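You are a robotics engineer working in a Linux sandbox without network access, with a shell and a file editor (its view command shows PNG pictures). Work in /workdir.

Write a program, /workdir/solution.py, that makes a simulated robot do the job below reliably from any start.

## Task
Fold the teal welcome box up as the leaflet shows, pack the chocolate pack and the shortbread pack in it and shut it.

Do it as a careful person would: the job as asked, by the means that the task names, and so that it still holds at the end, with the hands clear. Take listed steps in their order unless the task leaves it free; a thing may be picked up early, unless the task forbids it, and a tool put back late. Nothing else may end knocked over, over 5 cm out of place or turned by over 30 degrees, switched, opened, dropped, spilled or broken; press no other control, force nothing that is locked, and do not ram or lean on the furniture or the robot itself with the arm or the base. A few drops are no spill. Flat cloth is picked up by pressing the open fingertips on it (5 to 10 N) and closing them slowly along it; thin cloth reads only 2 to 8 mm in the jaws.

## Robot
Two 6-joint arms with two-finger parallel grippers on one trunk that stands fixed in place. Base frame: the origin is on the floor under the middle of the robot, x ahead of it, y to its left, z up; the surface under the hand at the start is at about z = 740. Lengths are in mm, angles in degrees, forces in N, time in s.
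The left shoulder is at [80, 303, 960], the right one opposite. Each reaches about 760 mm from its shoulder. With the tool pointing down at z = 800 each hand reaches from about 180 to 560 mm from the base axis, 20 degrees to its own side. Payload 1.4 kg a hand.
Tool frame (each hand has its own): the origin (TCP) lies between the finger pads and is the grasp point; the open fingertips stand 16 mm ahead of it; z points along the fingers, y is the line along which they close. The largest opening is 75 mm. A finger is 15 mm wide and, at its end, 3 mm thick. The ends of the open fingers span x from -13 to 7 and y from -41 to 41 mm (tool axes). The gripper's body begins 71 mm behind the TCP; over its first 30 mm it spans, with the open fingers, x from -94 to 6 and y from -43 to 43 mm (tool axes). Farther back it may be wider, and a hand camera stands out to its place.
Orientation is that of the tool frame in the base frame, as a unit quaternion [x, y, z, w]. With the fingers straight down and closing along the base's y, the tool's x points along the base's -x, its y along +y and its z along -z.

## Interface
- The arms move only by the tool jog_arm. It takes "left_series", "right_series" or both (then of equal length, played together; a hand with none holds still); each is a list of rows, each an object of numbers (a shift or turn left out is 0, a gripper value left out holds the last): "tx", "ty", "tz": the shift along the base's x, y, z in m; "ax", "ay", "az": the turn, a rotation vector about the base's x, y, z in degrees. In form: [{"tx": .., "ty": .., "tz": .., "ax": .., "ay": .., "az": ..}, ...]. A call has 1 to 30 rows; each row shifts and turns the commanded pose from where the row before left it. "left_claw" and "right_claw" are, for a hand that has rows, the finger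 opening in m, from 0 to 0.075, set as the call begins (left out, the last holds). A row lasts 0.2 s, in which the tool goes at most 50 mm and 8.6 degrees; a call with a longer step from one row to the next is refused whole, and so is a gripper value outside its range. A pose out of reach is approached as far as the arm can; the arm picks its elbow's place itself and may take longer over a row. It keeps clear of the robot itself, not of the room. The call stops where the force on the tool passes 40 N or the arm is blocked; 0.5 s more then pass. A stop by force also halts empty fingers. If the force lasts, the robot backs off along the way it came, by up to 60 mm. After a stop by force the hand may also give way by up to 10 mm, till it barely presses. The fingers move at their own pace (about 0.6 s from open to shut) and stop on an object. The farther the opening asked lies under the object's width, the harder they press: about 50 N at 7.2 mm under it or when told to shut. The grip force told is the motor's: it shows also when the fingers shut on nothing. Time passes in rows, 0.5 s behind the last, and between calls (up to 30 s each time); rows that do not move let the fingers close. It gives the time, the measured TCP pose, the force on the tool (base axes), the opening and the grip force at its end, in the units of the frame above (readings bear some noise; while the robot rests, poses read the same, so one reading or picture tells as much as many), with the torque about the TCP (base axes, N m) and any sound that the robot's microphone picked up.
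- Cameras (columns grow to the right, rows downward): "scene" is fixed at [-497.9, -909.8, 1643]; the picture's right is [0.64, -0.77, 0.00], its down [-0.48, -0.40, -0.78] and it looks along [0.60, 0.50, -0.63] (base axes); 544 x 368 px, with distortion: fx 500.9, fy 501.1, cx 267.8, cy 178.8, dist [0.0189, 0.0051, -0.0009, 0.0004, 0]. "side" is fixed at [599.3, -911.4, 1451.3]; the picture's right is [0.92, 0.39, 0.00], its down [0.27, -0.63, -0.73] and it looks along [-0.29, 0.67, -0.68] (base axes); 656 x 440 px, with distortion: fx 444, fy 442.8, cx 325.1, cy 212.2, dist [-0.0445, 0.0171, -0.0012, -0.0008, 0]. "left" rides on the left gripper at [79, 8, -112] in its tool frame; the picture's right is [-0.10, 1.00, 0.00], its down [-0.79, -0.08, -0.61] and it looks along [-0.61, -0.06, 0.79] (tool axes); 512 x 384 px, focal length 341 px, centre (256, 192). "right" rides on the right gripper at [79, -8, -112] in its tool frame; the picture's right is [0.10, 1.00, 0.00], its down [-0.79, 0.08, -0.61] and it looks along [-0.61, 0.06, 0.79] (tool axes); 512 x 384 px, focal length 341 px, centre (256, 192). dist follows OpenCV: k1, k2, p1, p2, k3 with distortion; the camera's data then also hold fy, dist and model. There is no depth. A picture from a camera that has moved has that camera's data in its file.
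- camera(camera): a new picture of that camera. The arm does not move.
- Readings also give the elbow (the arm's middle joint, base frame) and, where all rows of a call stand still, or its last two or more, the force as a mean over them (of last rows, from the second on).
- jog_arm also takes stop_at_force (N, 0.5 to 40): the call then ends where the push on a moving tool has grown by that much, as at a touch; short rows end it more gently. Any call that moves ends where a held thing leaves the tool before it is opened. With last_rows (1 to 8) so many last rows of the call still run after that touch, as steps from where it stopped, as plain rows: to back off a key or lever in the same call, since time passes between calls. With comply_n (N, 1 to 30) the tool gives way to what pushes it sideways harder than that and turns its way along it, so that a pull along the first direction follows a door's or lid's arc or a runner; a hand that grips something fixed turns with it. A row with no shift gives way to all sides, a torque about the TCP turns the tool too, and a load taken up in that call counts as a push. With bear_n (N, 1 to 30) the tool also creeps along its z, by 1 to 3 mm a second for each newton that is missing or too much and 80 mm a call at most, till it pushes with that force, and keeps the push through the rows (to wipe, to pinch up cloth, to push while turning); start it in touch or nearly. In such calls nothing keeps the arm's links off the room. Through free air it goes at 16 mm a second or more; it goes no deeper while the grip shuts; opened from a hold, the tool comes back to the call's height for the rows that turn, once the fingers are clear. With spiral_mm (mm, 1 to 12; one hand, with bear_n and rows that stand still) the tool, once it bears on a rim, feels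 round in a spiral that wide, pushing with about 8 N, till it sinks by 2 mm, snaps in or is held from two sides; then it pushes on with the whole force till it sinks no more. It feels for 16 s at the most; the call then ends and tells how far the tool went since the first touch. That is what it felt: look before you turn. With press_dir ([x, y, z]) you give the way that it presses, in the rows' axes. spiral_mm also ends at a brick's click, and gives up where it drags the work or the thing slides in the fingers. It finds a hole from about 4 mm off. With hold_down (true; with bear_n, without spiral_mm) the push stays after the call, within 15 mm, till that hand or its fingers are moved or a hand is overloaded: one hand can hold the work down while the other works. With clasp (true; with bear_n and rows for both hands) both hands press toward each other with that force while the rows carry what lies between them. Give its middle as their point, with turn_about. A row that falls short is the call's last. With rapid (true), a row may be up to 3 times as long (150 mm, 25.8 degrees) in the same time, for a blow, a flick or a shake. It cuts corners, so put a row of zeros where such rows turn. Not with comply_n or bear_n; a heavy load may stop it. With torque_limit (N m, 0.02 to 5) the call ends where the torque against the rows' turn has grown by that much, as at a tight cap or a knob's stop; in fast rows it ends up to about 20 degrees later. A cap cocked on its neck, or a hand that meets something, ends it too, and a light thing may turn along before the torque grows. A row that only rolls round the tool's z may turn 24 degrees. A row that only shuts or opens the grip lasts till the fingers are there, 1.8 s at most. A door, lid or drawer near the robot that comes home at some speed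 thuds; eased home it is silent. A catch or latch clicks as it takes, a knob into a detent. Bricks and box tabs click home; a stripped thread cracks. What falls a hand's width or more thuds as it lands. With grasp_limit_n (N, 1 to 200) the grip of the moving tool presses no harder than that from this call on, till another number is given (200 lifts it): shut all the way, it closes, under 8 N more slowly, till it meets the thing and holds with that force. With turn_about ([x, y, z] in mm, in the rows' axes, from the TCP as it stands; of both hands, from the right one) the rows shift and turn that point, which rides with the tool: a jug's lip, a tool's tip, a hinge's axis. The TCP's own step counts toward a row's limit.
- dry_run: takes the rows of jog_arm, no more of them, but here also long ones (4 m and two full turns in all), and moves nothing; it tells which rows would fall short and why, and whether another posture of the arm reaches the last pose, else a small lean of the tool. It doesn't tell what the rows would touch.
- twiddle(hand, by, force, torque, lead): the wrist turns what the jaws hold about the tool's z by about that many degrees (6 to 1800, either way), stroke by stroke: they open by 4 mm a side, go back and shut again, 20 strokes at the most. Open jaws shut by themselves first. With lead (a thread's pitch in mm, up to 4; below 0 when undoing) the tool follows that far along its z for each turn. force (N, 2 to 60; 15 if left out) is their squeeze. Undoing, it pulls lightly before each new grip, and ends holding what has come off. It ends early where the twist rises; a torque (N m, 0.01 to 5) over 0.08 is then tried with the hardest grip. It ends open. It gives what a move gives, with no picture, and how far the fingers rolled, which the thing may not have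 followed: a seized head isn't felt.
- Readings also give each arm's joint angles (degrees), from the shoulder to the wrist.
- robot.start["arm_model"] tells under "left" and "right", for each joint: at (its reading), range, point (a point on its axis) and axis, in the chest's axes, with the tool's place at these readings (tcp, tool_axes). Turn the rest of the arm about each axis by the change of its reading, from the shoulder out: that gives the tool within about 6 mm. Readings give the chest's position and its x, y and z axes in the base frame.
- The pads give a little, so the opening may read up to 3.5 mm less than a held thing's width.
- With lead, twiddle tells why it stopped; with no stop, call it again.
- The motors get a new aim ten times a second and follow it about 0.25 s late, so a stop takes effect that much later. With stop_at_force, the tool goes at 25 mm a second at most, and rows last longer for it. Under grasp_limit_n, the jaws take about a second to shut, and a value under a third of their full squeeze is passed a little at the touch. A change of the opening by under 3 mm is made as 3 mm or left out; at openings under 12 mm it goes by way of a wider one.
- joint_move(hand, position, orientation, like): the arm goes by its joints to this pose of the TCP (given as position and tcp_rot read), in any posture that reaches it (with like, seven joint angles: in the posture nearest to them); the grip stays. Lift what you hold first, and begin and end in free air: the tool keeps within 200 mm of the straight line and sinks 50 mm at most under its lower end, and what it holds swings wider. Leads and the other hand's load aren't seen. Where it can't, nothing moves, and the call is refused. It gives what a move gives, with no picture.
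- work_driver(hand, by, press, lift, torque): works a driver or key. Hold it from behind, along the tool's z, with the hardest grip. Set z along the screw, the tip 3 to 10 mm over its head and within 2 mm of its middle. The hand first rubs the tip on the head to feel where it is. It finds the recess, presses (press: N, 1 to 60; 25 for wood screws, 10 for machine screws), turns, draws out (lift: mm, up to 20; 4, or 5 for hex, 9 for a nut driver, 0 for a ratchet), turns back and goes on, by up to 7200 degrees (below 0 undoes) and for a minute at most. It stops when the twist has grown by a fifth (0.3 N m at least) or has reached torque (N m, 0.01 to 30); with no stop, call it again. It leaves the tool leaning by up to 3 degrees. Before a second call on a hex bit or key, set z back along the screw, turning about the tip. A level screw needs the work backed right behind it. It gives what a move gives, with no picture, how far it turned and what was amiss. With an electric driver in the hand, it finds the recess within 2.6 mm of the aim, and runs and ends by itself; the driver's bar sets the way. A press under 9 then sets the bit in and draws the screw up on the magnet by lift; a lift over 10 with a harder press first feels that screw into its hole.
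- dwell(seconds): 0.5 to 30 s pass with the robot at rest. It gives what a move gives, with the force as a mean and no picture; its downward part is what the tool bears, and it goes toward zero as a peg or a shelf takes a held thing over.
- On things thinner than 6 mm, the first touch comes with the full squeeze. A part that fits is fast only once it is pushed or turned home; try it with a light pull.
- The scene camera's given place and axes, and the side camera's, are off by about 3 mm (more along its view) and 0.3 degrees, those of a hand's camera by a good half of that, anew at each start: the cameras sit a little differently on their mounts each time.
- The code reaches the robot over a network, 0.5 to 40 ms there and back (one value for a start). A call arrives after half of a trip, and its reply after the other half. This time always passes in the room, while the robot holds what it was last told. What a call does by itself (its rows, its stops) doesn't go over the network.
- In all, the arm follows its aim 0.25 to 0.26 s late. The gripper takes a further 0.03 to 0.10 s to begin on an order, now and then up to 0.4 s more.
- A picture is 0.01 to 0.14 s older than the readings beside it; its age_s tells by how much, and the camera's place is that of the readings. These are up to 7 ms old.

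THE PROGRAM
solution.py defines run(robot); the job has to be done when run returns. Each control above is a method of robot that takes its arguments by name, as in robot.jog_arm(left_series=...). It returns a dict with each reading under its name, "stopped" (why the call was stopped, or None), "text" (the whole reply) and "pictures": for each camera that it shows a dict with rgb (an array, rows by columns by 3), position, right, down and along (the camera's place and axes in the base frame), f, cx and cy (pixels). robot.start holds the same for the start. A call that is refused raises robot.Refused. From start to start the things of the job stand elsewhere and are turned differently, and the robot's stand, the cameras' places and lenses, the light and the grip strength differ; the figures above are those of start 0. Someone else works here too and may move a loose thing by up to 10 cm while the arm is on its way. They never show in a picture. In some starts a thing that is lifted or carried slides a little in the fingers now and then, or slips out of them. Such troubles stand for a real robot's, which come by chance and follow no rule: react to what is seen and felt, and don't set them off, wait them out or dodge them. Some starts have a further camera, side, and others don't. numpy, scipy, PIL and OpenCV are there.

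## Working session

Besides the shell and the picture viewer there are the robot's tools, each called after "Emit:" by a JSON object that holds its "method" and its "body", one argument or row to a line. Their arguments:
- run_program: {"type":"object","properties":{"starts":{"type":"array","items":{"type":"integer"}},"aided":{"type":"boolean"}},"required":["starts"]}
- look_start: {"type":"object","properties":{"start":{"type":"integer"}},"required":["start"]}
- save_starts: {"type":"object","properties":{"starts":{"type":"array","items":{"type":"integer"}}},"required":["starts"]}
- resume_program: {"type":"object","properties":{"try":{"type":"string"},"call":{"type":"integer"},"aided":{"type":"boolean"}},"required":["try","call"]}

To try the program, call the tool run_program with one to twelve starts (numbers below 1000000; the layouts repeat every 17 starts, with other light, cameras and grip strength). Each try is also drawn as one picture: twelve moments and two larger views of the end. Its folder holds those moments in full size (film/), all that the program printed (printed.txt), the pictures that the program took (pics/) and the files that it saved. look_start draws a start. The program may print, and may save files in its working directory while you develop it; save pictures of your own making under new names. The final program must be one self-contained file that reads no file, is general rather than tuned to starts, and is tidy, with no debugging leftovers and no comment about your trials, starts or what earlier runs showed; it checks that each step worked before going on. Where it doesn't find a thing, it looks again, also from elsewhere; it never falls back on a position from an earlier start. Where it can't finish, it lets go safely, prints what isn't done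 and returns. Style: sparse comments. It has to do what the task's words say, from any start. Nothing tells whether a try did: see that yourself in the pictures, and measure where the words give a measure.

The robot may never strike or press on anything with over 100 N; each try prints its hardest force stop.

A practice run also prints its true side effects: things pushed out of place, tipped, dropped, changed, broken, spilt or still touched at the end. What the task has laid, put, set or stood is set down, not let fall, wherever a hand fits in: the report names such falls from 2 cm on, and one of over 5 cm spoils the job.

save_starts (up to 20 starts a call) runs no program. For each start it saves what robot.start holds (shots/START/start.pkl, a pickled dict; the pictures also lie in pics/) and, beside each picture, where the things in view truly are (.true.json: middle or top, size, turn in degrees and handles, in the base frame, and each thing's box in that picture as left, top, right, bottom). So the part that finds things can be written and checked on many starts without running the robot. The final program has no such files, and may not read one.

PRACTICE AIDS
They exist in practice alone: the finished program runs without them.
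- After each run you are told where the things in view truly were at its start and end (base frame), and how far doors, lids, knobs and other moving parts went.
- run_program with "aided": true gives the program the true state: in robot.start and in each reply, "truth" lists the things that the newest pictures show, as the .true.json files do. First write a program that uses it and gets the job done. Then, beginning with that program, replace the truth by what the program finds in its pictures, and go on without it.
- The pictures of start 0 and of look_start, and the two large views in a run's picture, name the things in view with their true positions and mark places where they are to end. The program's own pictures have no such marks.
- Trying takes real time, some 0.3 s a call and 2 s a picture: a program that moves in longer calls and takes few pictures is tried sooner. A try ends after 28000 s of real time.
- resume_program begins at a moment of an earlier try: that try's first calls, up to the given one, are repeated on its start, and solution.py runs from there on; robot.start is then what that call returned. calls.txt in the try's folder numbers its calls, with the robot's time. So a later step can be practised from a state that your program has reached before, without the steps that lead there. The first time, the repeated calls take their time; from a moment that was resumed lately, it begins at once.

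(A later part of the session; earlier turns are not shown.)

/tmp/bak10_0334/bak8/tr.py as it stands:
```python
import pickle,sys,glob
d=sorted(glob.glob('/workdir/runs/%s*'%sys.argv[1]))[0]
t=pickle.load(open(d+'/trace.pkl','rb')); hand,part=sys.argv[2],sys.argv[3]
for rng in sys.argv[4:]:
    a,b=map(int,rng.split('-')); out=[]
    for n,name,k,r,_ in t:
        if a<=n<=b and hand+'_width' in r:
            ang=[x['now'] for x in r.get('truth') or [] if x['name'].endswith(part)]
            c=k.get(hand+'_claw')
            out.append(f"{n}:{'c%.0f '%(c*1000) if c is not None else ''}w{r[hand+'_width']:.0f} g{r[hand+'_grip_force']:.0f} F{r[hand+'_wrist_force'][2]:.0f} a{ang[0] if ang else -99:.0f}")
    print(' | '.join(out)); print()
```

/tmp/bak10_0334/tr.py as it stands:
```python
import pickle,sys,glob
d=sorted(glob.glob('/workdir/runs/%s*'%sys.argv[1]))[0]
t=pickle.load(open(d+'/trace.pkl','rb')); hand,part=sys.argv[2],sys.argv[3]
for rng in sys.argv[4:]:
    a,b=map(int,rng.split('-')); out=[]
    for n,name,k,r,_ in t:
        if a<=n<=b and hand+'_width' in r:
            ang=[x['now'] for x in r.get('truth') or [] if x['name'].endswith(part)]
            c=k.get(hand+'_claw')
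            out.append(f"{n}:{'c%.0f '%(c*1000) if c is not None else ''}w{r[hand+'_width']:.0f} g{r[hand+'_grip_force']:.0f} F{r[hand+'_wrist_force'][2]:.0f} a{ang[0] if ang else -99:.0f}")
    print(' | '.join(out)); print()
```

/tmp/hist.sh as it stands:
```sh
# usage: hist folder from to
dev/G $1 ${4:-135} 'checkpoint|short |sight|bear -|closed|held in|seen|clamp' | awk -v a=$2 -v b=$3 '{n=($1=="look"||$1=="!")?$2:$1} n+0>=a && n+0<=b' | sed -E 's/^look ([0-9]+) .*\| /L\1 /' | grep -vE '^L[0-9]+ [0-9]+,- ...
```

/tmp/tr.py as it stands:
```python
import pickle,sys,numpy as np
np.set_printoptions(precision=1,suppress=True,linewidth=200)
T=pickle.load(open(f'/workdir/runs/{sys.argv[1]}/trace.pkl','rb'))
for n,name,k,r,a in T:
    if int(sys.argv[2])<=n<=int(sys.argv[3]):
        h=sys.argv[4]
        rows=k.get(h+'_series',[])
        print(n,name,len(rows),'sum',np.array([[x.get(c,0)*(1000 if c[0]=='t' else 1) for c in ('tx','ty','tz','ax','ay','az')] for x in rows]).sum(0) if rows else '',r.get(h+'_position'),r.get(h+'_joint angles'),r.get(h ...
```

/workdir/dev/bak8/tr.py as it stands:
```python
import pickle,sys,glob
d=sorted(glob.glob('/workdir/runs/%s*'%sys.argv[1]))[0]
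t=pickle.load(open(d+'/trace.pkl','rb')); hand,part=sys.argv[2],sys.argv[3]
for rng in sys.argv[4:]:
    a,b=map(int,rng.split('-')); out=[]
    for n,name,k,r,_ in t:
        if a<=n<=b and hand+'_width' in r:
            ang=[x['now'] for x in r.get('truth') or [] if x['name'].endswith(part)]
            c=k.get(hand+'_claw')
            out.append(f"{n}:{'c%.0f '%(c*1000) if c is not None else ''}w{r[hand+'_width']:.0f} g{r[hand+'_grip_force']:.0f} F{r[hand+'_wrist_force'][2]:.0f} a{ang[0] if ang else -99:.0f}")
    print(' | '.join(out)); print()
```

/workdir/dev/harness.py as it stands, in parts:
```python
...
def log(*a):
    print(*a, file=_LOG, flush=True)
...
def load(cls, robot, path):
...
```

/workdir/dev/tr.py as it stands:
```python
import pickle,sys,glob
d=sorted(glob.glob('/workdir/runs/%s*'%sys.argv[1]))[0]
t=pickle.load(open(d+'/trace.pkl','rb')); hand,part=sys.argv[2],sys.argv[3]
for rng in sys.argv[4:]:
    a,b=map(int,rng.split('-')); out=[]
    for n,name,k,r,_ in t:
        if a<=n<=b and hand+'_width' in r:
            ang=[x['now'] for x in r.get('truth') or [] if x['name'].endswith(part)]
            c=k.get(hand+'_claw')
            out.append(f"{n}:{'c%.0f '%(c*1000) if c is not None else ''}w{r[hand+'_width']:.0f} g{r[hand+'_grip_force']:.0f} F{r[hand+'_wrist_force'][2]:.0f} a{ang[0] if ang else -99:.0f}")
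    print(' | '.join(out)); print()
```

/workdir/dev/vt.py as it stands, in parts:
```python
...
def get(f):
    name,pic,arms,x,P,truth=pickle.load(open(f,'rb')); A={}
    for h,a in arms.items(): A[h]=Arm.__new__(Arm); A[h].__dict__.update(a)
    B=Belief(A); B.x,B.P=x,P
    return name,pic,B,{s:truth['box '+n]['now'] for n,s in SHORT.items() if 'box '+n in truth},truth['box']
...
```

```bash
cd /workdir; cat > /tmp/tops.py <<'E'
import pickle, glob, sys, re, numpy as np
S={'roll the inner':'ROLL','roll the tray':'BACK','take hold of the flap':'lift','turn the wing':'wing','press the inner':'SEAT','lay the lid':'lay','shut the lid':'SHUT','TROUBLE':'!T', 'click':'click','move the box':'m'}
for d in sorted(glob.glob('/workdir/runs/'+sys.argv[1]+'_*')):
    out=[];on=False
    for l in open(d+'/log.txt'):
        if 'roll the inner' in l: on=True
        if not on: continue
        for k,v in S.items():
            if k in l and (k!='click' or '!' in l): out.append(v)
        m=re.search(r' top=(-?\d+)',l)
        if m and 'click' in out: out.append(m[1]+('s' if ' seat ' in l else ''))
        m=re.search(r' front=(-?\d+)',l)
        if m and 'click' in out and int(m[1])<80: out.append('F'+m[1])
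    print(d[-4:],' '.join(out)[:330])
E
python3 /tmp/tops.py 091; grep -h " seat " runs/091_*/log.txt | sed 's/ T .*y-*[0-9]* / /; s/  */ /g' | cut -c1-100 | head -40
```

```text
1701 ROLL click 81 m BACK 76 74 lift 45 F74 F53 m wing 47 F26 !T 45 F38 m ROLL 39 F73 37 34 32 18 10 6 50 60 62 74 click 80 m !T m wing 75 m wing 45 F76 F74 !T F53 m 43 ROLL 40 F77 36 40 47 50 56 60 63 65 69 80 click 81 83 82 lay 78 m !T m m lift 74 SEAT 78s 89s m SHUT
1706 ROLL click 84 m BACK 82 80 77 lift 74 m wing 44 F54 SEAT 54s F58 !T 45 F51 m ROLL 39 F77 36 30 33 40 43 47 58 64 68 71 click 80 m wing 76 lay 73 m m lift 44 F53 SEAT 36s F7 30s 43 F17 m m SHUT 49 F4 F0 !T 47 F13 m !T m m !T m m !T !T
1707 ROLL click 87 m BACK 83 80 lift 77 m wing 74 SEAT 80s 89s m wing 84 lay 81 m m lift 77 SEAT 84s 89s m SHUT
1708 
1709 ROLL click 79 m BACK 77 75 lift 72 m wing 46 SEAT 62s F55 !T 57 44 F53 m ROLL 39 F74 -1 4 28 30 19 2 11 F44 F46 m !T m ROLL F77 -17 -11 -1 F79 6 F76 10 F72 F69 7 F54 ROLL 11 15 13 11 7 F54 ROLL -19 -16 1 F77 4 6 8 F73 5 F54 ROLL -17 -15 -2 4 F77 6 9 F74 5 F54 ROLL 3 -19 -15 1 F77 4 8 F74 5 F54 ROLL 9 14 15 9 5 F54 ROLL 9 14 16 7
1710 ROLL click 87 m BACK 83 80 lift 76 m wing 73 SEAT 79s 89s m wing 87 84 lay 80 m m lift 76 SEAT 80s 89s m SHUT
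1711 ROLL click 89 m BACK 85 83 lift 80 m wing 77 SEAT 83s 89s m wing 84 lay 80 m m lift 77 SEAT 83s 89s m SHUT
1712 ROLL ROLL ROLL click 90 88 m BACK 84 81 lift 78 m wing 75 SEAT 86s 89s m wing 87 83 lay 80 m m lift 77 SEAT 83s 89s m 87 SHUT
1713 ROLL click 80 82 89 m 88 BACK 85 83 lift 80 m wing 78 SEAT 84s 90s m wing 88 86 lay 83 m m lift 81 SEAT 85s 89s lay 87 85 lift 82 SEAT 85s 89s m SHUT 87
1714 ROLL click 89 87 m BACK 84 81 lift 78 m wing 76 SEAT 85s 89s m wing 87 84 lay 81 m m lift 78 SEAT 84s 89s m SHUT
1715 
1716 ROLL click 88 m 86 BACK 84 82 lift 78 m wing 76 SEAT 80s 89s m wing 84 lay 81 m m lift 78 SEAT 82s 89s m SHUT 87
1263 seat tip [ 67.6 -76.1 10.4] w 33.5 [ 1.6 1.1 21.2] top=78 inner=101
1265 seat tip [ 70.2 -74.6 5.9] w 33.5 [ 2.2 2.6 28.8] top=89 inner=92 back=35
659 seat tip [ 64.6 -75.2 43.3] w 33.9 [ 8.6 3.6 31.7] z743 t1 side+=90 side-=90 fear+=90 fear-=88 b
892 seat tip [ 71.5 -86.1 12.8] w 34.2 [ 4. 2.1 20.4] z752 t7 side+=87 side-=85 fear+=56 fear-=73 fr
894 seat tip [ 74.7 -86.8 9.3] w 34.6 [ 4.8 4.5 28.6] z750 t6 fear-=71 top=30 inner=88
687 seat tip [ 63.1 -76.7 11.3] w 33.5 [-2.2 3. 20.8] top=80 inner=99
689 seat tip [ 67.1 -77.8 5.5] w 33.2 [-3. 5.4 30.5] top=89 inner=91
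849 seat tip [ 63.6 -77.6 11.3] w 33.5 [ 1.4 1.8 20.7] top=84 inner=97 back=37
851 seat tip [ 66.9 -78.5 6.8] w 33.5 [ 0.6 4.4 29. ] top=89 inner=91
721 seat tip [ 83.1 -66.1 52.2] w 33.9 [ 8.7 2.4 29.6] z743 t1 side+=90 side-=90 fear+=96 fear-=90 b
756 seat tip [ 65.1 -78.7 9.8] w 33.6 [-1.2 3.2 20.3] top=79 inner=100
758 seat tip [ 68.7 -78.9 4.6] w 33.4 [-1.4 3. 28.2] top=89 inner=91
919 seat tip [ 65.6 -78.2 9.8] w 33.6 [ 2.4 0.1 19.2] top=80 inner=99
921 seat tip [ 69. -77.8 5.6] w 33.6 [-0.4 3.7 27.8] top=89 inner=91
709 seat tip [ 66.3 -76.2 9.8] w 33.6 [-0.4 1.2 21.6] top=83 inner=96
711 seat tip [ 70.5 -77.3 4.3] w 33.3 [-2.9 4.6 29.3] top=89 inner=91
938 seat tip [ 65.5 -76.2 9.6] w 33.6 [ 2.8 0. 21.3] top=83 inner=96
940 seat tip [ 68.3 -76.1 5.1] w 33.6 [ 0.9 2.6 28.7] top=89 inner=91
960 seat tip [ 63.6 -75.3 11.4] w 33.6 [ 0.6 0.9 21.8] top=86 inner=94
962 seat tip [ 66.7 -76.2 6.4] w 33.6 [ 2.8 0.7 29.8] top=89 inner=92
1155 seat tip [ 65.3 -76.7 12.6] w 33.6 [ 1. 1.9 21.3] top=83 inner=98
1157 seat tip [ 69.1 -77.4 7.1] w 33.2 [ 3.1 2.6 30.8] top=89 inner=92
679 seat tip [ 62.3 -79.9 7.8] w 33.6 [-4. 5.3 21.6] top=84 inner=95
681 seat tip [ 65.9 -81.7 2.4] w 33.6 [-1.7 5.6 29.5] top=90 inner=90
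842 seat tip [ 64. -76.3 9.7] w 33.6 [-1.1 1.9 20.7] top=85 inner=95
844 seat tip [ 67.8 -76.9 5.8] w 33.6 [ 0.6 3.2 28.2] top=89 inner=92
928 seat tip [ 64.7 -76. 9.9] w 33.6 [ 0.8 1.8 20.8] top=85
930 seat tip [ 68.2 -77.4 5.6] w 33.6 [-0.1 3.2 29.6] top=89 inner=92
624 seat tip [ 65.8 -73.9 11.1] w 33.7 [ 1.3 1.5 20.5] top=85 inner=96
626 seat tip [ 69.3 -74.7 5.8] w 33.5 [-4.9 5.8 30. ] top=89 inner=91
824 seat tip [ 64.7 -75.4 12.1] w 33.5 [-1.9 3.7 21. ] top=84 inner=96
826 seat tip [ 68.5 -76.1 6.4] w 33.5 [-1.3 3.4 29.3] top=89 inner=91
725 seat tip [ 66.7 -76.3 10.9] w 33.5 [ 0.5 2.7 19.9] top=80 inner=99
727 seat tip [ 69.9 -76.2 6.8] w 33.5 [ 1.8 4. 28.5] top=89 inner=92
886 seat tip [ 67.2 -75.4 11. ] w 33.5 [-3.2 4.6 19.6] top=82 inner=97 back=37
888 seat tip [ 70.3 -75.2 6. ] w 33.5 [-1.5 5.1 28.7] top=89 inner=91
```

```bash
cd /workdir; cat > /tmp/home.py <<'E'
import glob, sys, re
for d in sorted(glob.glob('/workdir/runs/'+sys.argv[1]+'_*')):
    out=[];k=0
    for l in open(d+'/log.txt'):
        if 'roll the inner' in l:
            if out: print(d[-4:],' '.join(out)[:300]); k+=1
            out=['R']
            if k>2: out=[]; break
        if not out: continue
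        t=re.search(r' top=(-?\d+)',l); t=f't{t[1]}' if t else ''
        m=re.search(r'(clamp 15|clamp 10|waited|down \d+) tip \[ *(\S+) +(\S+) +(\S+?) *\] w (\S+) (\S+)',l)
        if m: out.append(f"{m[1].replace('clamp ','c').replace('down ','d').replace('waited','W')}:{float(m[4]):.0f}/{float(m[5]):.0f}/{float(m[6]):.0f}{t}")
        m=re.search(r'roll (\d+) .*f (\S+) short (\S+)',l)
        if m and m[1]=='140': out.append(f'f{m[2]}s{m[3]}{t}')
        if '!' in l and 'click' in l: out.append('CLICK'*l.count('click'))
        if ' off ' in l: print(d[-4:],' '.join(out)[:300]); out=[]; k+=1
E
python3 /tmp/home.py 091; bash /tmp/hist.sh 091_start1712 595 700 150 | grep -vE "shut tip|stage" | head -50
```

```text
1701 R f12.2s3t17 c15:25/15/2t48 c10:24/8/31t57 W:24/10/6t55 d7:16/10/3t58 d14:17/10/3 d20:13/10/3t63 d24:12/10/3t74 CLICKCLICK d27:11/10/3t81 d30:10/10/2
1701 R f18.0s6t32 c15:40/27/60 c10:40/25/60 W:39/8/60t50 d7:14/10/4t60 d14:13/10/4t62 d20:10/10/4t74 CLICKCLICK d24:9/10/4t80 d27:9/10/4 d30:6/10/4
1701 R f4.8s2 c15:16/15/1t60 c10:13/10/1t63 W:13/10/2t65 d7:12/10/2t69 d14:10/10/2t80 CLICKCLICK d20:10/10/1 d24:9/10/2 d27:8/10/2t81 d30:7/10/2t83
1706 R f13.2s-4t26 c15:24/16/10t41 c10:25/8/59t56 W:25/8/59 d7:23/8/60t58 d14:22/8/60 d20:21/8/60 d24:20/8/60t59 d27:20/8/60 d30:17/8/60 d30:18/9/33 CLICKCLICK d30:10/10/1t84
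1706 R f11.5s-3t33 c15:17/15/2t64 c10:15/9/4t68 W:15/9/4 d7:14/9/5 d14:12/9/6t71 CLICKCLICK d20:10/10/6t80 d24:10/10/6 d27:10/10/6 d30:8/10/6
1707 R f16.1s-1t22 c15:26/16/14t39 c10:25/11/16t49 W:24/8/55t58 d7:25/8/55 d14:23/8/56 d20:22/8/55 d24:22/8/55t59 d27:21/8/55 d30:19/8/55 d30:20/9/24 d30:14/10/0t69 d15:16/14/0 CLICKCLICK d30:10/10/3t87
1709 R f12.0s-31t48 c15:17/15/6t47 c10:18/10/9t55 W:18/10/5t58 d7:17/10/4 d14:16/9/4t62 d20:15/10/4t70 CLICKCLICK d24:14/10/4t79 d27:14/10/4 d30:13/10/4
1709 R f2.1s-16t30
1709 R f18.0s5t10
1710 R f9.0s-23t44 c15:19/15/2t45 c10:18/11/9t53 W:18/8/58t57 d7:18/8/58 d14:15/8/58 d20:14/8/58t59 d24:13/8/58 d27:12/8/58 d30:10/8/58 d30:11/8/31 CLICKCLICK d30:9/11/1t87
1711 R f10.4s-13t36 c15:18/16/6t46 c10:16/11/8t54 W:16/10/3t57 d7:14/10/4 d14:14/10/3t59 d20:12/10/4t69 d24:11/10/4 d27:11/10/3 d30:10/10/3 d30:9/9/25t72 CLICKCLICK d30:8/10/3t89
1712 R f9.0s-28t53 c15:18/14/6t48 c10:18/11/6t54 W:18/11/5 d7:16/8/54t58 d14:17/8/54 d20:14/8/54 d24:14/8/54 d27:13/8/55 d30:10/8/54t60 d30:11/8/23 d30:10/10/4t69 d15:14/14/0 d30:10/10/3
1712 R f18.0s8
1712 R f18.0s9 c15:46/29/54t-2 c10:46/28/54 W:46/24/50t-4 d7:45/22/43t-2 d14:44/20/49t1 d20:42/18/39t6 d24:39/15/29t14 d27:19/9/54t77 d30:23/9/54 d30:16/9/28 CLICKCLICK d30:8/10/0t90
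1713 R f9.7s-2t25 c15:22/15/5t46 c10:17/9/15t56 W:18/10/11 d7:15/10/4 d14:16/10/4t59 d20:12/10/4t71 CLICKCLICK d24:10/10/2t80 d27:9/10/2t82 d30:6/10/3t89
1714 R f11.3s0t22 c15:20/16/10t44 c10:20/8/40t57 W:20/8/39 d7:16/10/4t62 d14:15/10/4t64 d20:14/10/3t69 d24:13/10/3 d27:12/10/3 d30:9/10/3 d30:9/9/33 CLICKCLICK d30:7/10/4t89
1716 R f15.2s-2t21 c15:25/16/17t39 c10:24/11/10t51 W:23/8/50t58 d7:26/8/50 d14:22/8/50 d20:21/8/50 d24:21/8/50t59 d27:20/8/50 d30:18/8/50 d30:18/9/26 CLICKCLICK d30:11/10/0t88
603 roll 16 in -10.0 0.4 out 50.5 16.5 w 59.6 g 8.2 F 21 397,-24 y180 top=16 inner=10
604 roll 20 in -10.0 0.1 out 48.9 20.1 w 59.2 g 5.3 F 22 397,-24 y180 top=19 inner=13
606 roll 24 in -8.2 -0.1 out 46.0 23.2 w 56.0 g 5.5 F 22 397,-25 y180 top=21 inner=14
608 roll 28 in -6.8 -0.2 out 43.0 25.8 w 53.2 g 5.9 F 21 397,-26 y180 top=23
610 roll 32 in -4.7 -1.0 out 40.0 26.7 w 49.6 g 3.8 F 22 397,-28 y180 inner=19
612 roll 36 in -3.1 0.1 out 37.1 29.4 w 46.8 g 12.7 F 22 397,-28 y180 inner=26
 ! 613 jog_arm stopped in row 1 (left hand): the held thing left the tool
L621 397,-29 y180 top=5
621 bend the top ('left', -1, 25, 0, 48, 10) None 0.72 397,-29 y180 
641 roll 16 in -9.5 0.1 out 49.4 16.0 w 58.0 g 3.6 F 22 397,-26 y180 top=16 inner=23
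643 roll 20 in -7.6 -0.0 out 47.2 19.5 w 55.2 g 5.9 F 22 397,-27 y180 top=17 inner=26
645 roll 24 in -6.4 -0.2 out 44.0 21.8 w 52.0 g 4.9 F 22 397,-28 y180 inner=28
647 roll 28 in -4.8 -0.2 out 41.2 24.5 w 49.2 g 6.5 F 20 397,-29 y180 top=20 inner=31
649 roll 32 in -3.8 0.1 out 37.7 26.1 w 46.0 g 5.6 F 21 397,-32 y180 inner=34
651 roll 36 in -3.3 0.1 out 34.2 27.7 w 43.6 g 9.5 F 23 397,-33 y180 inner=43
652 roll 40 in -3.3 -0.4 out 32.3 29.7 w 43.6 g 8.5 F 22 397,-33 y180 inner=48
653 roll 44 in -3.4 -0.4 out 29.7 31.8 w 43.2 g 6.6 F 22 397,-33 y180 top=14 inner=52
655 roll 48 in -1.8 0.3 out 27.0 32.8 w 40.4 g 12.2 F 22 397,-33 y180 inner=61
L663 396,-29 y-180 inner=34
665 raise the front ('left', -1, 45, 0, {'top': 77}) ('right', 60, 40, 180) 0.6 396,-29 y-180 
689 move the box ('left', 1, 0, 0, {'place': array([385. , 0. , 3.5])}) None 1 400,-32 y-180 
697 roll the inner wall in (28, 55) ('right', 60, 20, 180) 1 386,-6 y-160 
```

```bash
cd /workdir; bash /tmp/hist.sh 091_start1701 638 712 150 | head -24; echo; bash /tmp/hist.sh 091_start1709 468 484 150; echo;  bash /tmp/hist.sh 091_start1701 915 935 150; echo; bash /tmp/hist.sh 091_start1709 784 797 150; echo; bash /tmp/hist.sh 091_start1712 55 100 170; grep -E "sight" runs/091_start1712/log.txt | sed -n 3,7p | cut -c1-130
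```

```text
L643 398,-20 y180 top=3 inner=22
643 raise the front ('left', -1, 45, 0, {'top': 77}) ('right', 60, 40, 180) 0.75 398,-20 y180 
 ! 652 jog_arm stopped in row 5 (left hand): the force on the tool passed its limit at 40 N 
652 TROUBLE stopped in row 5 (left hand): the force on the tool passed its limit at 40 N  398,-20 y180 
661 review [160. 149. 138. 169. 158. 245. 115.] 398,-20 y180 
663 review [301. 296. 248. 318. 338. 478. 236.] 398,-20 y180 
671 raise the front ('left', -1, 45, 0, {'top': 77}) ('right', 60, 40, 180) 0.8 398,-20 y180 
 ! 679 jog_arm stopped in row 5 (left hand): the force on the tool passed its limit at 40 N 
679 TROUBLE stopped in row 5 (left hand): the force on the tool passed its limit at 40 N  398,-20 y180 
688 review [ 35. 50. 63. 66. 33. 163. 84.] 398,-19 y180 
690 review [178. 184. 247. 232. 303. 433. 269.] 398,-19 y180 
698 raise the front ('left', -1, 45, 0, {'top': 77}) ('right', 60, 40, 180) 0.81 398,-19 y180 
708 shut tip [ -12.1 -150.9 39.7] w 2.2 59.8 400,-19 y178 front=9 top=11 inner=42
709 stage 1 tip [ -11.8 -144.2 43.5] w 2.2 400,-19 y178 top=14 inner=50
710 stage 2 tip [ -9.6 -73.8 88.7] w 2.2 399,-19 y178 side-=77 fear+=90 fear-=90 front=90 top=1 inner=12
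712 stage 3 tip [ -7.5 -102.8 81.9] w 2.2 398,-19 y179 fear+=84 fear-=82 front=64 top=6 inner=32

L472 391,-33 y180 top=4 inner=23
472 raise the front ('left', -1, 45, 0, {'top': 77}) ('right', 60, 40, 180) 0.48 391,-33 y180 
 ! 480 jog_arm stopped in row 5 (left hand): the force on the tool passed its limit at 40 N 
480 TROUBLE stopped in row 5 (left hand): the force on the tool passed its limit at 40 N  391,-32 y180 

915 down 7 tip [ 58.4 -81. 14.4] w 10.1 4.2 [-1.1 1.8 10.6] 390,4 y-161 top=60 inner=118
917 down 14 tip [ 58.5 -79.9 12.8] w 10.1 3.5 [-0.2 2.6 15.2] 391,4 y-161 top=62
919 down 20 tip [ 58.8 -80.1 10.2] w 10.1 4.4 [ 4. 0. 19.3] 391,4 y-161 top=74 inner=106
 ! 921 dwell heard: click, click
921 down 24 tip [ 59.1 -79.7 9. ] w 10.1 3.9 [ 1.7 2.3 22.8] heard: click, click 391,4 y-161 top=80 inner=100
923 down 27 tip [ 59.7 -79.7 8.6] w 10.1 3.8 [-0.6 3.1 26. ] heard: click, click 391,4 y-161 
925 down 30 tip [ 60.6 -80.6 6.3] w 10.1 3.9 [-1. 4.1 27.5] heard: click, click 391,4 y-161 side-=89
929 off tip [ 55.2 -81.9 128.1] w 36.0 390,4 y-160 
931 move the box ('left', 1, 0, 0, {'place': array([420. , 20. , 3.3])}) None 1 390,4 y-160 
931 TROUBLE the right hand has no free way to [ 290. -400. 990.] 390,4 y-160 

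L785 373,41 y-160 z791 t37 
L787 373,41 y-160 z791 t37 
L789 422,58 y158 z780 t28 front=46 inner=75 back=33
L791 428,67 y157 back=31 flap=61
795 move the box ('left', 1, 0, 0, {'place': array([385. , 0. , 3.5])}) None 1 428,67 y157 
795 TROUBLE the right hand has no free way to [ 290. -400. 990.] 428,67 y157 

60 carry chocolate ('left', -1, 0, 0, 0) 1 464,-208 y-153 
65 took tip [ -20.8 -291.4 3.4] w 49.6 19.9 464,-208 y-153 
 ! 68 jog_arm stopped in row 4 (left hand): the held thing left the tool
68 TROUBLE stopped in row 4 (left hand): the held thing left the tool 464,-208 y-153 
78 carry chocolate ('left', -1, 0, 0, 0) 1 464,-208 y-153 
83 took tip [ -84.2 -332.5 5.2] w 49.6 21.4 464,-208 y-153 
94 carried tip [-262.1 -464.9 5.5] w 49.6 21.5 0.3 464,-208 y-153 
98 drag [(('left', 60, 10, 270), (-160.0), -9, 1), (('right', -30, 25, 270), (302.0), -11, 1)] 464,-208 y-153 
41 sight  shortbread 0.99 err [1. 7. 0.] -0 true [427.0, 216.0, 750.0] y178 t0 T 464,-208 y-153 
43 sight  shortbread 0.98 err [-2.  8.  0.] 0 true [427.0, 216.0, 750.0] y178 t0 T 464,-208 y-153 
58 sight  shortbread 0.99 err [-1.  7.  0.] -0 true [351.0, 324.0, 750.0] y180 t0 T 464,-208 y-153 
60 sight  chocolate 0.98 err [-2.  6.  0.] -0 true [351.0, 56.0, 749.0] y68 t0 T 464,-208 y-153 
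78 sight  chocolate 0.96 err [0. 6. 0.] 1 true [387.0, 121.0, 749.0] y95 t0 T 464,-208 y-153 
```

```bash
cd /workdir; python3 /tmp/tr.py 091_start1701 649 653 left; python3 /tmp/tr.py 091_start1701 704 708 left; python3 /tmp/tr.py 091_start1709 478 480 left; echo; python3 /tmp/tr.py 091_start1709 519 522 right; bash /tmp/hist.sh 091_start1709 503 522 150;  bash /tmp/hist.sh 091_start1712 445 464 150; python3 /tmp/tr.py 091_start1712 461 464 right; for s in 1706 1707 1710 1711 1712 1713 1714 1716; do dev/G 091_start$s 150 'xxx' | grep -B3 "raise the front" | grep seen | tail -1; done
```

```text
649 jog_arm 0 sum  [294.4, 406.5, 993.6] [-23.5, -10.5, 0.0, 110.7, 61.5, 90.7, -3.2] [1.9, -0.7, -4.1] 0.1
650 jog_arm 17 sum [  91.3 -258.4 -188.5  -21.   -32.2  -16.6] [391.5, 149.5, 820.2] [20.5, 12.9, 0.0, 154.7, -41.7, 89.7, 32.7] [1.2, 0.9, 6.0] 0.0
651 jog_arm 5 sum [ 13.9  -8.6 -11.3   0.4  -2.1   1.8] [390.1, 141.6, 800.5] [22.4, 19.3, 0.0, 154.7, -48.0, 91.2, 33.8] [-4.6, 3.5, 4.9] 0.1
652 jog_arm 5 sum [ -1.1 -10.3 -21.8  -0.2   0.1  -0. ] [388.6, 133.4, 781.7] [24.1, 25.3, 0.0, 154.0, -52.7, 92.5, 34.7] [-1.8, 0.8, 3.8] 0.1
653 joint_move 0 sum  [388.6, 133.4, 781.8] [24.1, 25.3, 0.0, 154.0, -52.7, 92.5, 34.7] [-1.9, 0.5, 2.6] 0.2
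704 jog_arm 18 sum [ 102.4 -259.1 -177.1  -25.3  -35.8  -14.8] [391.9, 151.2, 819.4] [18.5, 14.1, 0.0, 155.4, -44.5, 86.1, 33.8] [0.7, 0.6, 6.4] 0.0
705 jog_arm 5 sum [15.3 -9.8 -9.9  0.4 -2.3  1.7] [391.1, 141.1, 802.6] [20.8, 19.9, 0.0, 155.2, -50.0, 88.0, 35.1] [-3.9, 3.8, 5.5] 0.1
706 jog_arm 5 sum [ -1.2 -11.5 -21.3  -0.2   0.1  -0. ] [391.9, 130.6, 783.1] [23.0, 26.8, 0.0, 154.1, -55.8, 89.9, 36.3] [-3.9, 4.2, 7.5] 0.1
707 jog_arm 2 sum [-14.1  17.7 -14.    1.4   1.6  -2.2] [391.4, 143.9, 776.2] [20.5, 28.7, 0.0, 155.2, -58.8, 88.1, 34.6] [1.2, -2.2, 5.2] 0.1
708 jog_arm 5 sum [ 14.2 -20.7  35.9  -1.4  -1.6   2.2] [397.4, 128.5, 802.0] [23.2, 22.5, 0.0, 154.1, -53.5, 90.4, 36.2] [0.6, 4.1, -6.5] 59.8
478 jog_arm 17 sum [ 101.2 -260.4 -196.7  -18.9  -33.5  -14.7] [387.6, 138.0, 798.0] [20.2, 18.5, 0.0, 151.4, -39.6, 85.2, 34.3] [2.8, 1.2, 5.7] 0.0
479 jog_arm 4 sum [ 10.5  -8.2 -13.9   0.8  -1.7   1.2] [387.6, 132.4, 777.2] [22.2, 24.7, 0.0, 151.2, -45.4, 88.1, 35.6] [-2.9, 3.9, 5.4] 0.0
480 jog_arm 5 sum [ -0.9  -9.7 -22.1   0.1  -0.    0. ] [387.7, 126.2, 762.2] [24.1, 29.8, 0.0, 151.1, -51.2, 90.5, 36.3] [0.4, -0.7, 0.7] 0.1

519 jog_arm 1 sum [0. 0. 0. 0. 0. 0.] [347.0, -22.9, 759.6] [34.5, 39.3, 0.0, 108.0, 20.1, 55.5, -51.4] [-3.6, -1.1, 22.0] 0.1
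520 jog_arm 1 sum [25.8  9.6 -1.5  1.6  4.2 -0.1] [351.0, -22.2, 761.9] [33.0, 45.0, 0.0, 97.2, 33.5, 52.0, -53.9] [-7.5, -1.2, 24.2] 9.7
521 jog_arm 1 sum [0. 0. 0. 0. 0. 0.] [349.4, -22.6, 761.8] [32.7, 45.4, 0.0, 96.8, 34.3, 50.9, -54.4] [-7.0, -1.0, 22.5] 6.1
522 jog_arm 1 sum [24.2  8.2 -6.8  1.8  4.3  0.6] [350.4, -17.4, 766.7] [31.5, 51.8, 0.0, 85.7, 47.1, 46.0, -56.1] [8.4, 2.2, 0.7] 1.3
504 shut tip [98.9 -2. 27.4] w 2.2 55.6 390,-33 y179 
505 stage 1 tip [ 64.5 -16.5 26.9] w 2.2 425,-19 y180 
509 bend the side+ ('right', -1, 35, 0, 36, 32) None 1 425,-19 y180 
 ! 522 jog_arm stopped in row 1 (right hand): the force on the tool passed its limit at 40 N 
522 TROUBLE stopped in row 1 (right hand): the force on the tool passed its limit at 40 N  432,-17 y179 side+=92
446 shut tip [100.3 -2.8 25.4] w 2.0 54.0 391,-26 y-179 
447 stage 1 tip [66.2 -5.9 26.1] w 2.0 425,-24 y-180 
451 bend the side+ ('right', -1, 35, 0, 36, 32) None 1 425,-24 y-180 
 ! 464 jog_arm stopped in row 1 (right hand): the force on the tool passed its limit at 40 N 
464 TROUBLE stopped in row 1 (right hand): the force on the tool passed its limit at 40 N  433,-22 y180 side+=92
461 jog_arm 1 sum [0. 0. 0. 0. 0. 0.] [344.4, -27.6, 761.6] [33.5, 38.7, 0.0, 109.1, 19.6, 54.5, -47.8] [-5.7, -0.9, 21.1] 0.0
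462 jog_arm 1 sum [25.4  8.5 -1.2  1.5  4.3  0.1] [348.2, -27.1, 764.4] [32.3, 44.3, 0.0, 98.2, 33.5, 51.4, -51.4] [-9.9, -0.1, 24.4] 15.5
463 jog_arm 1 sum [0. 0. 0. 0. 0. 0.] [346.8, -27.7, 764.2] [31.7, 44.9, 0.0, 97.7, 34.4, 49.8, -51.4] [-8.1, -1.3, 22.8] 4.7
464 jog_arm 1 sum [23.5  7.1 -6.3  1.7  4.4  0.8] [347.6, -23.2, 769.2] [31.0, 48.3, 0.0, 91.4, 41.8, 46.6, -52.7] [8.7, 1.7, 0.3] 1.0
 seen top 24 true 6 in 2
 seen top 24 true 5 in 2
 seen top 37 true 4 in 2
 seen top 23 true 5 in 2
 seen top 36 true 6 in 4
 seen top 44 true 7 in 2
 seen top 23 true 5 in 2
 seen top 40 true 1 in 2
```

```bash
cd /workdir; python3 - <<'E'
import pickle,glob
seen=set()
for f in sorted(glob.glob('runs/091_*/trace.pkl')):
    for n,name,k,r,st in pickle.load(open(f,'rb')):
        s=r.get('stopped')
        if s:
            key=''.join(c for c in s if not c.isdigit()).replace('left hand','').replace('right hand','')
            if key not in seen: seen.add(key); print(f[9:18],n,name,'::',s[:420])
E
grep -h "!" runs/091_*/log.txt | grep -v -E "left the tool|blocked|limit|click" | sed 's/^ *! [0-9]* //' | cut -c1-100 | sed 's/[0-9]\+/N/g' | sort | uniq -c | sort -rn | head; cat dev/mock.py | head -50
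```

```text
start1701 202 jog_arm :: stopped in row 2 (left hand): the force on the tool passed its limit at 40 N (the readings are from after the stop); the commanded pose is now the measured one
start1701 240 jog_arm :: stopped in row 1 (left hand): the held thing left the tool; the commanded pose is now the measured one
start1701 1132 jog_arm :: stopped in row 1 (right hand): the arm was blocked (hand on something outside); the commanded pose is now the measured one
start1708 189 jog_arm :: stopped in row 1 (right hand): the arm was blocked; the commanded pose is now the measured one
start1715 654 joint_move :: stopped (left hand): the held thing left the tool; the commanded pose is now the measured one
      2 jog_arm right hand short: row N (row N: the arm would meet the robot's body; short by N.N mm and N
      2 jog_arm right hand short: row N (row N: the arm can't take that pose from this posture; short by N.N
      1 jog_arm left hand short: row N (row N: the arm can't take that pose from this posture; short by N.N 
import os, sys, runpy, time, pickle, json, glob, numpy as np
S = int(sys.argv[1]) if len(sys.argv) > 1 else None
D = f'/tmp/mock{"" if S is None else S}'
os.environ['MOCK'] = '1'; os.makedirs(D, exist_ok=True); os.chdir(D)
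from scipy.spatial.transform import Rotation as Rot
G = runpy.run_path('/workdir/solution.py'); G = G['run'].__globals__
class Mock:
    class Refused(Exception): pass
    def __init__(s): s.start = {} if S is None else pickle.load(open(f'/workdir/shots/{S}/start.pkl', 'rb')); s.t = 0; s.n = 0
    def adopt(s, job): s.job = job; s.w = {h: a.width for h, a in job.arms.items()}
    def reply(s):
        r = {'stopped': None, 'text': '', 'time': s.t}; s.n += 1
        for h, a in s.job.arms.items():
            p, R = G['fk'](h, a.aim)
            r.update({h + '_position': p, h + '_tcp_rot': Rot.from_matrix(R).as_quat(), h + '_width': s.w[h], h + '_wrist_force': [0, 0, 20], h + '_grip_force': 9})
        return r
    def jog_arm(s, **k):
        for h in s.w:
            if h + '_claw' in k: assert 0 <= k[h + '_claw'] <= .075 and h + '_series' in k; s.w[h] = 9 if k[h + '_claw'] == .003 else max(k[h + '_claw'] * 1000, 2)
            s.t += .2 * len(k.get(h + '_series', []))
        return s.reply()
    def joint_move(s, **k): return s.reply()
    def dwell(s, seconds): s.t += seconds; return s.reply()
m = Mock(); t = time.time()
Job = G['Job']
def explore(J):
    m.adopt(J)
    T = {t['name']: t for f in glob.glob(f'/workdir/shots/{S}/pics/*.true.json') for t in json.load(open(f))['things']}
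    b = T['teal welcome box']; J.belief.place[:] = [*b['centre'][:2], b['yaw'] * G['RAD']]
    J.fixtures = G['surface'](G['leaflet_corners'](pickle.load(open('/workdir/dev/leaflets.pkl', 'rb'))[S]), 12)
    J.rim = np.array([270 if S in (1, 2, 4, 5, 8, 11, 12, 16) else 160, 352.])
    J.belief.P *= 0.01
    for n, size in G['PACKS'].items(): t = T[n + ' pack']; J.packs[n] = G['Pack'](size, t['centre'], t['yaw'] * G['RAD'])
    J.park('left'); J.park('right')
Job.explore = explore
Job.spot_pack = lambda J, name: J.packs[name]
Job.survey = lambda J, *a, **k: True
seat = Job.press_home
def seat2(J, *a): seat(J, *a); J.heard += 'click click'
Job.press_home = seat2
Job.review = lambda J, hand, names, shapes: J.belief.assume(G['shaped'](J.belief.state, dict(zip(names, shapes[-1]))))
pry = Job.pry
def pry2(J, name, rest): pry(J, name, rest); J.belief.expect(name, 26, 1)
Job.pry = pry2
try: G['run'](m)
finally: print(S, 'mock calls', m.n, 'sim', round(m.t), 'real', round(time.time() - t))
```

```bash
cd /workdir; python3 /tmp/tr.py 091_start1706 539 549 right | cut -c1-200 | sed 's/\[[^]]*, 0.0, [^]]*\]//' ; sed -n 1,60p dev/see.py | head -5; grep -n "def \|^class " dev/see.py dev/table.py
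```

```text
539 jog_arm 0 sum  [404.8, -165.0, 756.5]  [-1.3, -0.6, 16.0] 42.9
540 jog_arm 0 sum  [404.8, -164.8, 756.5]  [-1.5, -0.8, 16.4] 42.3
541 jog_arm 0 sum  [405.7, -163.8, 758.9]  [-0.3, -0.9, 4.5] 41.9
542 joint_move 0 sum  [405.8, -163.7, 759.1]  [-0.6, -0.3, 2.7] 41.6
543 jog_arm 0 sum  [405.8, -163.7, 759.2]  [-0.1, -1.4, 1.4] 41.7
544 jog_arm 0 sum  [405.9, -163.9, 759.7]  [-0.4, 1.7, 1.4] 41.9
545 dwell 0 sum  [406.1, -163.7, 759.9]  [0.4, -0.4, 0.0] 42.0
546 joint_move 0 sum  [406.1, -163.7, 759.9]  [0.5, -0.9, -0.5] 41.8
547 jog_arm 0 sum  [406.1, -163.7, 759.9]  [-0.1, -0.2, -0.2] 42.0
548 dwell 0 sum  [406.1, -163.7, 760.0]  [0.8, 0.5, 1.0] 41.9
549 jog_arm 0 sum  [406.2, -163.7, 760.0]  [-0.6, -0.4, -0.2] 41.7
from box import *
from types import SimpleNamespace

# ---------------------------------------------------------------- pictures

dev/see.py:7:class View:
dev/see.py:10:    def __init__(self, picture, C=None, R=None):
dev/see.py:22:    def project(self, points):
dev/see.py:35:    def rays(self, uv):
dev/see.py:41:    def on_plane(self, uv, z):
dev/see.py:45:    def inside(self, uv, depth, border=3):
dev/see.py:48:    def fill(self, image, points, value=1, offset=0, hull=False):
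dev/see.py:64:    def hide_arms(self, arms, own=None):
dev/see.py:84:def sample(image, uv):
dev/see.py:90:def silhouette(view, Rs, ts, pad=0):
dev/see.py:97:def teal_level(view):
dev/see.py:102:def turn_camera_onto_box(view, place, angles, pad=72):
dev/see.py:120:def visible_edges(view, place, angles):
dev/see.py:163:def find_edges(view, uv, n, reach):
dev/see.py:180:def slide_box_onto_teal(view, place, angles, far):
dev/see.py:199:class Belief:
dev/see.py:204:    def __init__(self, arms, packs):
dev/see.py:211:    def calibrate(self):
dev/see.py:216:    def place(self):
dev/see.py:220:    def angles(self):
dev/see.py:224:    def state(self):
dev/see.py:227:    def angle(self, name):
dev/see.py:230:    def doubt(self, name):
dev/see.py:234:    def loosen(self, mm=0.0, turn=0.0, creases=0.0):
dev/see.py:237:    def expect(self, name, degrees, spread):
dev/see.py:242:    def assume(self, state):
dev/see.py:250:    def take_packs_along(self, before):
dev/see.py:256:    def camera(self, name, picture, values):
dev/see.py:261:    def view(self, name, picture):
dev/see.py:267:    def sensitivity(self, name, picture):
dev/see.py:281:    def match(self, name, picture, skip):
dev/see.py:293:    def update(self, name, picture, free=None, scores=None):
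dev/see.py:325:class Sight:
dev/see.py:328:    def __init__(self, belief, name, picture):
dev/see.py:337:    def edges(self, y):
dev/see.py:341:    def fit(self, y, skip, limits=(22, 16, 11, 7, 5, 3, 2.5), anew=(), spread=0.0):
dev/see.py:367:    def refit(self, far, skip):
dev/see.py:374:    def sweep(self, y, name):
dev/see.py:392:def table_grid(z=TABLE):
dev/see.py:397:def find_blank(views):
dev/table.py:11:def on_leaflet(places, points):
dev/table.py:19:def find_leaflet(views):
dev/table.py:25:    def match(places):
dev/table.py:32:    def around(place, steps, counts):
dev/table.py:41:def leaflet_corners(place):
dev/table.py:46:def balanced(view):
dev/table.py:54:def from_above(view, image, z=TABLE):
dev/table.py:60:def find_rim(views):
dev/table.py:73:class Pack:
dev/table.py:74:    def __init__(self, size, centre, yaw):
dev/table.py:77:    def corners(self, margin=0.0):
dev/table.py:80:    def moved(self, x, y, z, turn):
dev/table.py:84:def pack_votes(view, name):
dev/table.py:92:def find_pack(view, name, floor=TABLE):
dev/table.py:105:    def covered(pack):
```

```bash
cd /workdir; for s in 1701 1706 1707 1709 1710 1711 1712 1713 1714 1716; do echo -n "$s "; dev/G 091_start$s 150 'xxx' | grep -E "move the box|turn the .*ear|bend the side.*32\)|arranged|bend the wing" | sed -E "s/^[0-9]+ move the box \('(.)[a-z]*', (-?1), (-?[0-9]+), (-?[0-9]+), .*array\(\[([0-9]+)[^,]*, *(-?[0-9]+).*None ([0-9.]+) .*/m\1\3>\5:\7/; s/^[0-9]+ turn the (.)[a-z]* ear(.) .*: ([0-9]+)\}\) \([^)]*\) ([0-9.]+) .*/\1\2\3:\4/; s/^[0-9]+ bend the ([a-z]+.) .*None ([0-9.]+) .*/P\1:\2/; s/^[0-9]+ arranged.*/ARR/" | head -24 | tr '\n' ' '; echo; done
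```

```text
1701 ml45>428:0.91 ml0>428:1 Pside+:1 ml0>395:1 f+60:0.89 f+142:1 f-132:0.99 b+142:0.06 b-142:0.13 ml0>385:1 ml0>400:1 ml0>420:1 ml0>385:1 ml0>420:1 ml0>420:1 ml0>400:1 ml0>385:1 ml0>400:1 Pwing-:1 ml0>400:1 Pwing-:1 Pwing+:1 ml0>400:1 mr0>400:0.67 
1706 mr-45>428:0.54 ml0>395:1 f+60:0.8 f+142:1 f-132:0.82 b+142:0.37 b-142:0.49 ml0>385:1 ml0>400:1 ml0>420:1 ml0>385:1 ml0>400:1 ml0>400:1 Pwing-:1 Pwing+:0.99 ml0>400:1 ml0>400:1 ml0>400:0.99 ml0>395:1 ARR 1073 TROUBLE no hand can turn the front ear- 401,-21 y-180  ml0>428:1 Pside+:1 ml0>395:1 
1707 mr-45>428:0.59 ml0>395:1 f+60:0.83 f+142:1 f-132:0.91 b+142:0.37 b-142:0.46 ml0>365:1 ml0>400:1 ml0>420:1 ml0>400:1 ml0>400:1 Pwing-:1 Pwing+:0.91 ml0>400:1 ml30>400:0.97 
1709 mr-45>428:0.13 mr-45>428:0.08 ml0>395:1 f+60:0.86 f+142:1 f-132:0.51 b+142:0.37 b+142:0.58 b-142:0.23 ml0>428:1 Pside+:1 ml0>395:1 ml0>385:1 ml0>400:1 ml0>420:1 ml0>385:1 ml0>385:1 ml0>385:1 
1710 ml45>408:1 ml0>395:1 f+60:0.37 f+142:1 f-132:1 b+142:0.37 b-142:0.57 ml45>365:1 ml0>400:1 ml0>420:1 ml0>400:1 ml0>400:1 Pwing-:1 Pwing+:0.99 ml0>400:1 ml15>400:0.97 
1711 mr-45>428:1 ml0>395:1 f+60:0.8 f+142:0.97 f-132:0.9 b+142:0.04 b-142:0.86 ml0>385:1 ml0>400:1 ml0>420:1 ml0>400:1 ml0>400:1 Pwing-:1 Pwing+:1 Pwing+:1 Pwing+:1 ml0>400:1 ml30>400:0.97 
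1712 mr-45>428:0.77 ml0>395:1 f+60:0.59 f+142:1 f-132:0.9 ml0>428:1 Pside+:1 ml0>428:1 Pside+:1 ml0>395:1 b+142:0.37 b-142:0.62 ml0>385:1 ml0>400:1 ml0>420:1 ml0>400:1 ml0>400:1 Pwing-:1 Pwing+:1 Pwing+:1 ml0>400:1 ml30>400:0.84 
1713 mr-45>428:0.88 Pside+:1 ml0>395:1 f+60:0.71 f+142:1 f-132:0.81 b+142:0.37 b-142:0.6 ml0>385:1 ml0>400:1 ml0>420:1 ml0>400:1 ml0>400:1 Pwing-:1 Pwing+:0.85 ml0>400:1 Pwing+:1 ml30>400:0.76 
1714 mr-45>428:0.38 Pside+:1 ml0>395:1 f+60:0.69 f+142:1 f-132:0.64 b+142:0.43 b-142:0.42 ml0>365:1 ml0>400:1 ml0>420:1 ml0>400:1 ml0>400:1 Pwing-:1 Pwing+:1 Pwing+:1 ml0>400:1 ml30>400:0.86 
1716 mr-45>428:1 ml0>395:1 f+60:0.76 f+142:1 f-132:1 b+142:0.37 b-142:0.79 ml0>385:1 ml0>400:1 ml0>420:1 ml0>400:1 ml0>400:1 Pwing-:1 Pwing+:0.98 ml0>400:1 ml30>400:0.79 
```

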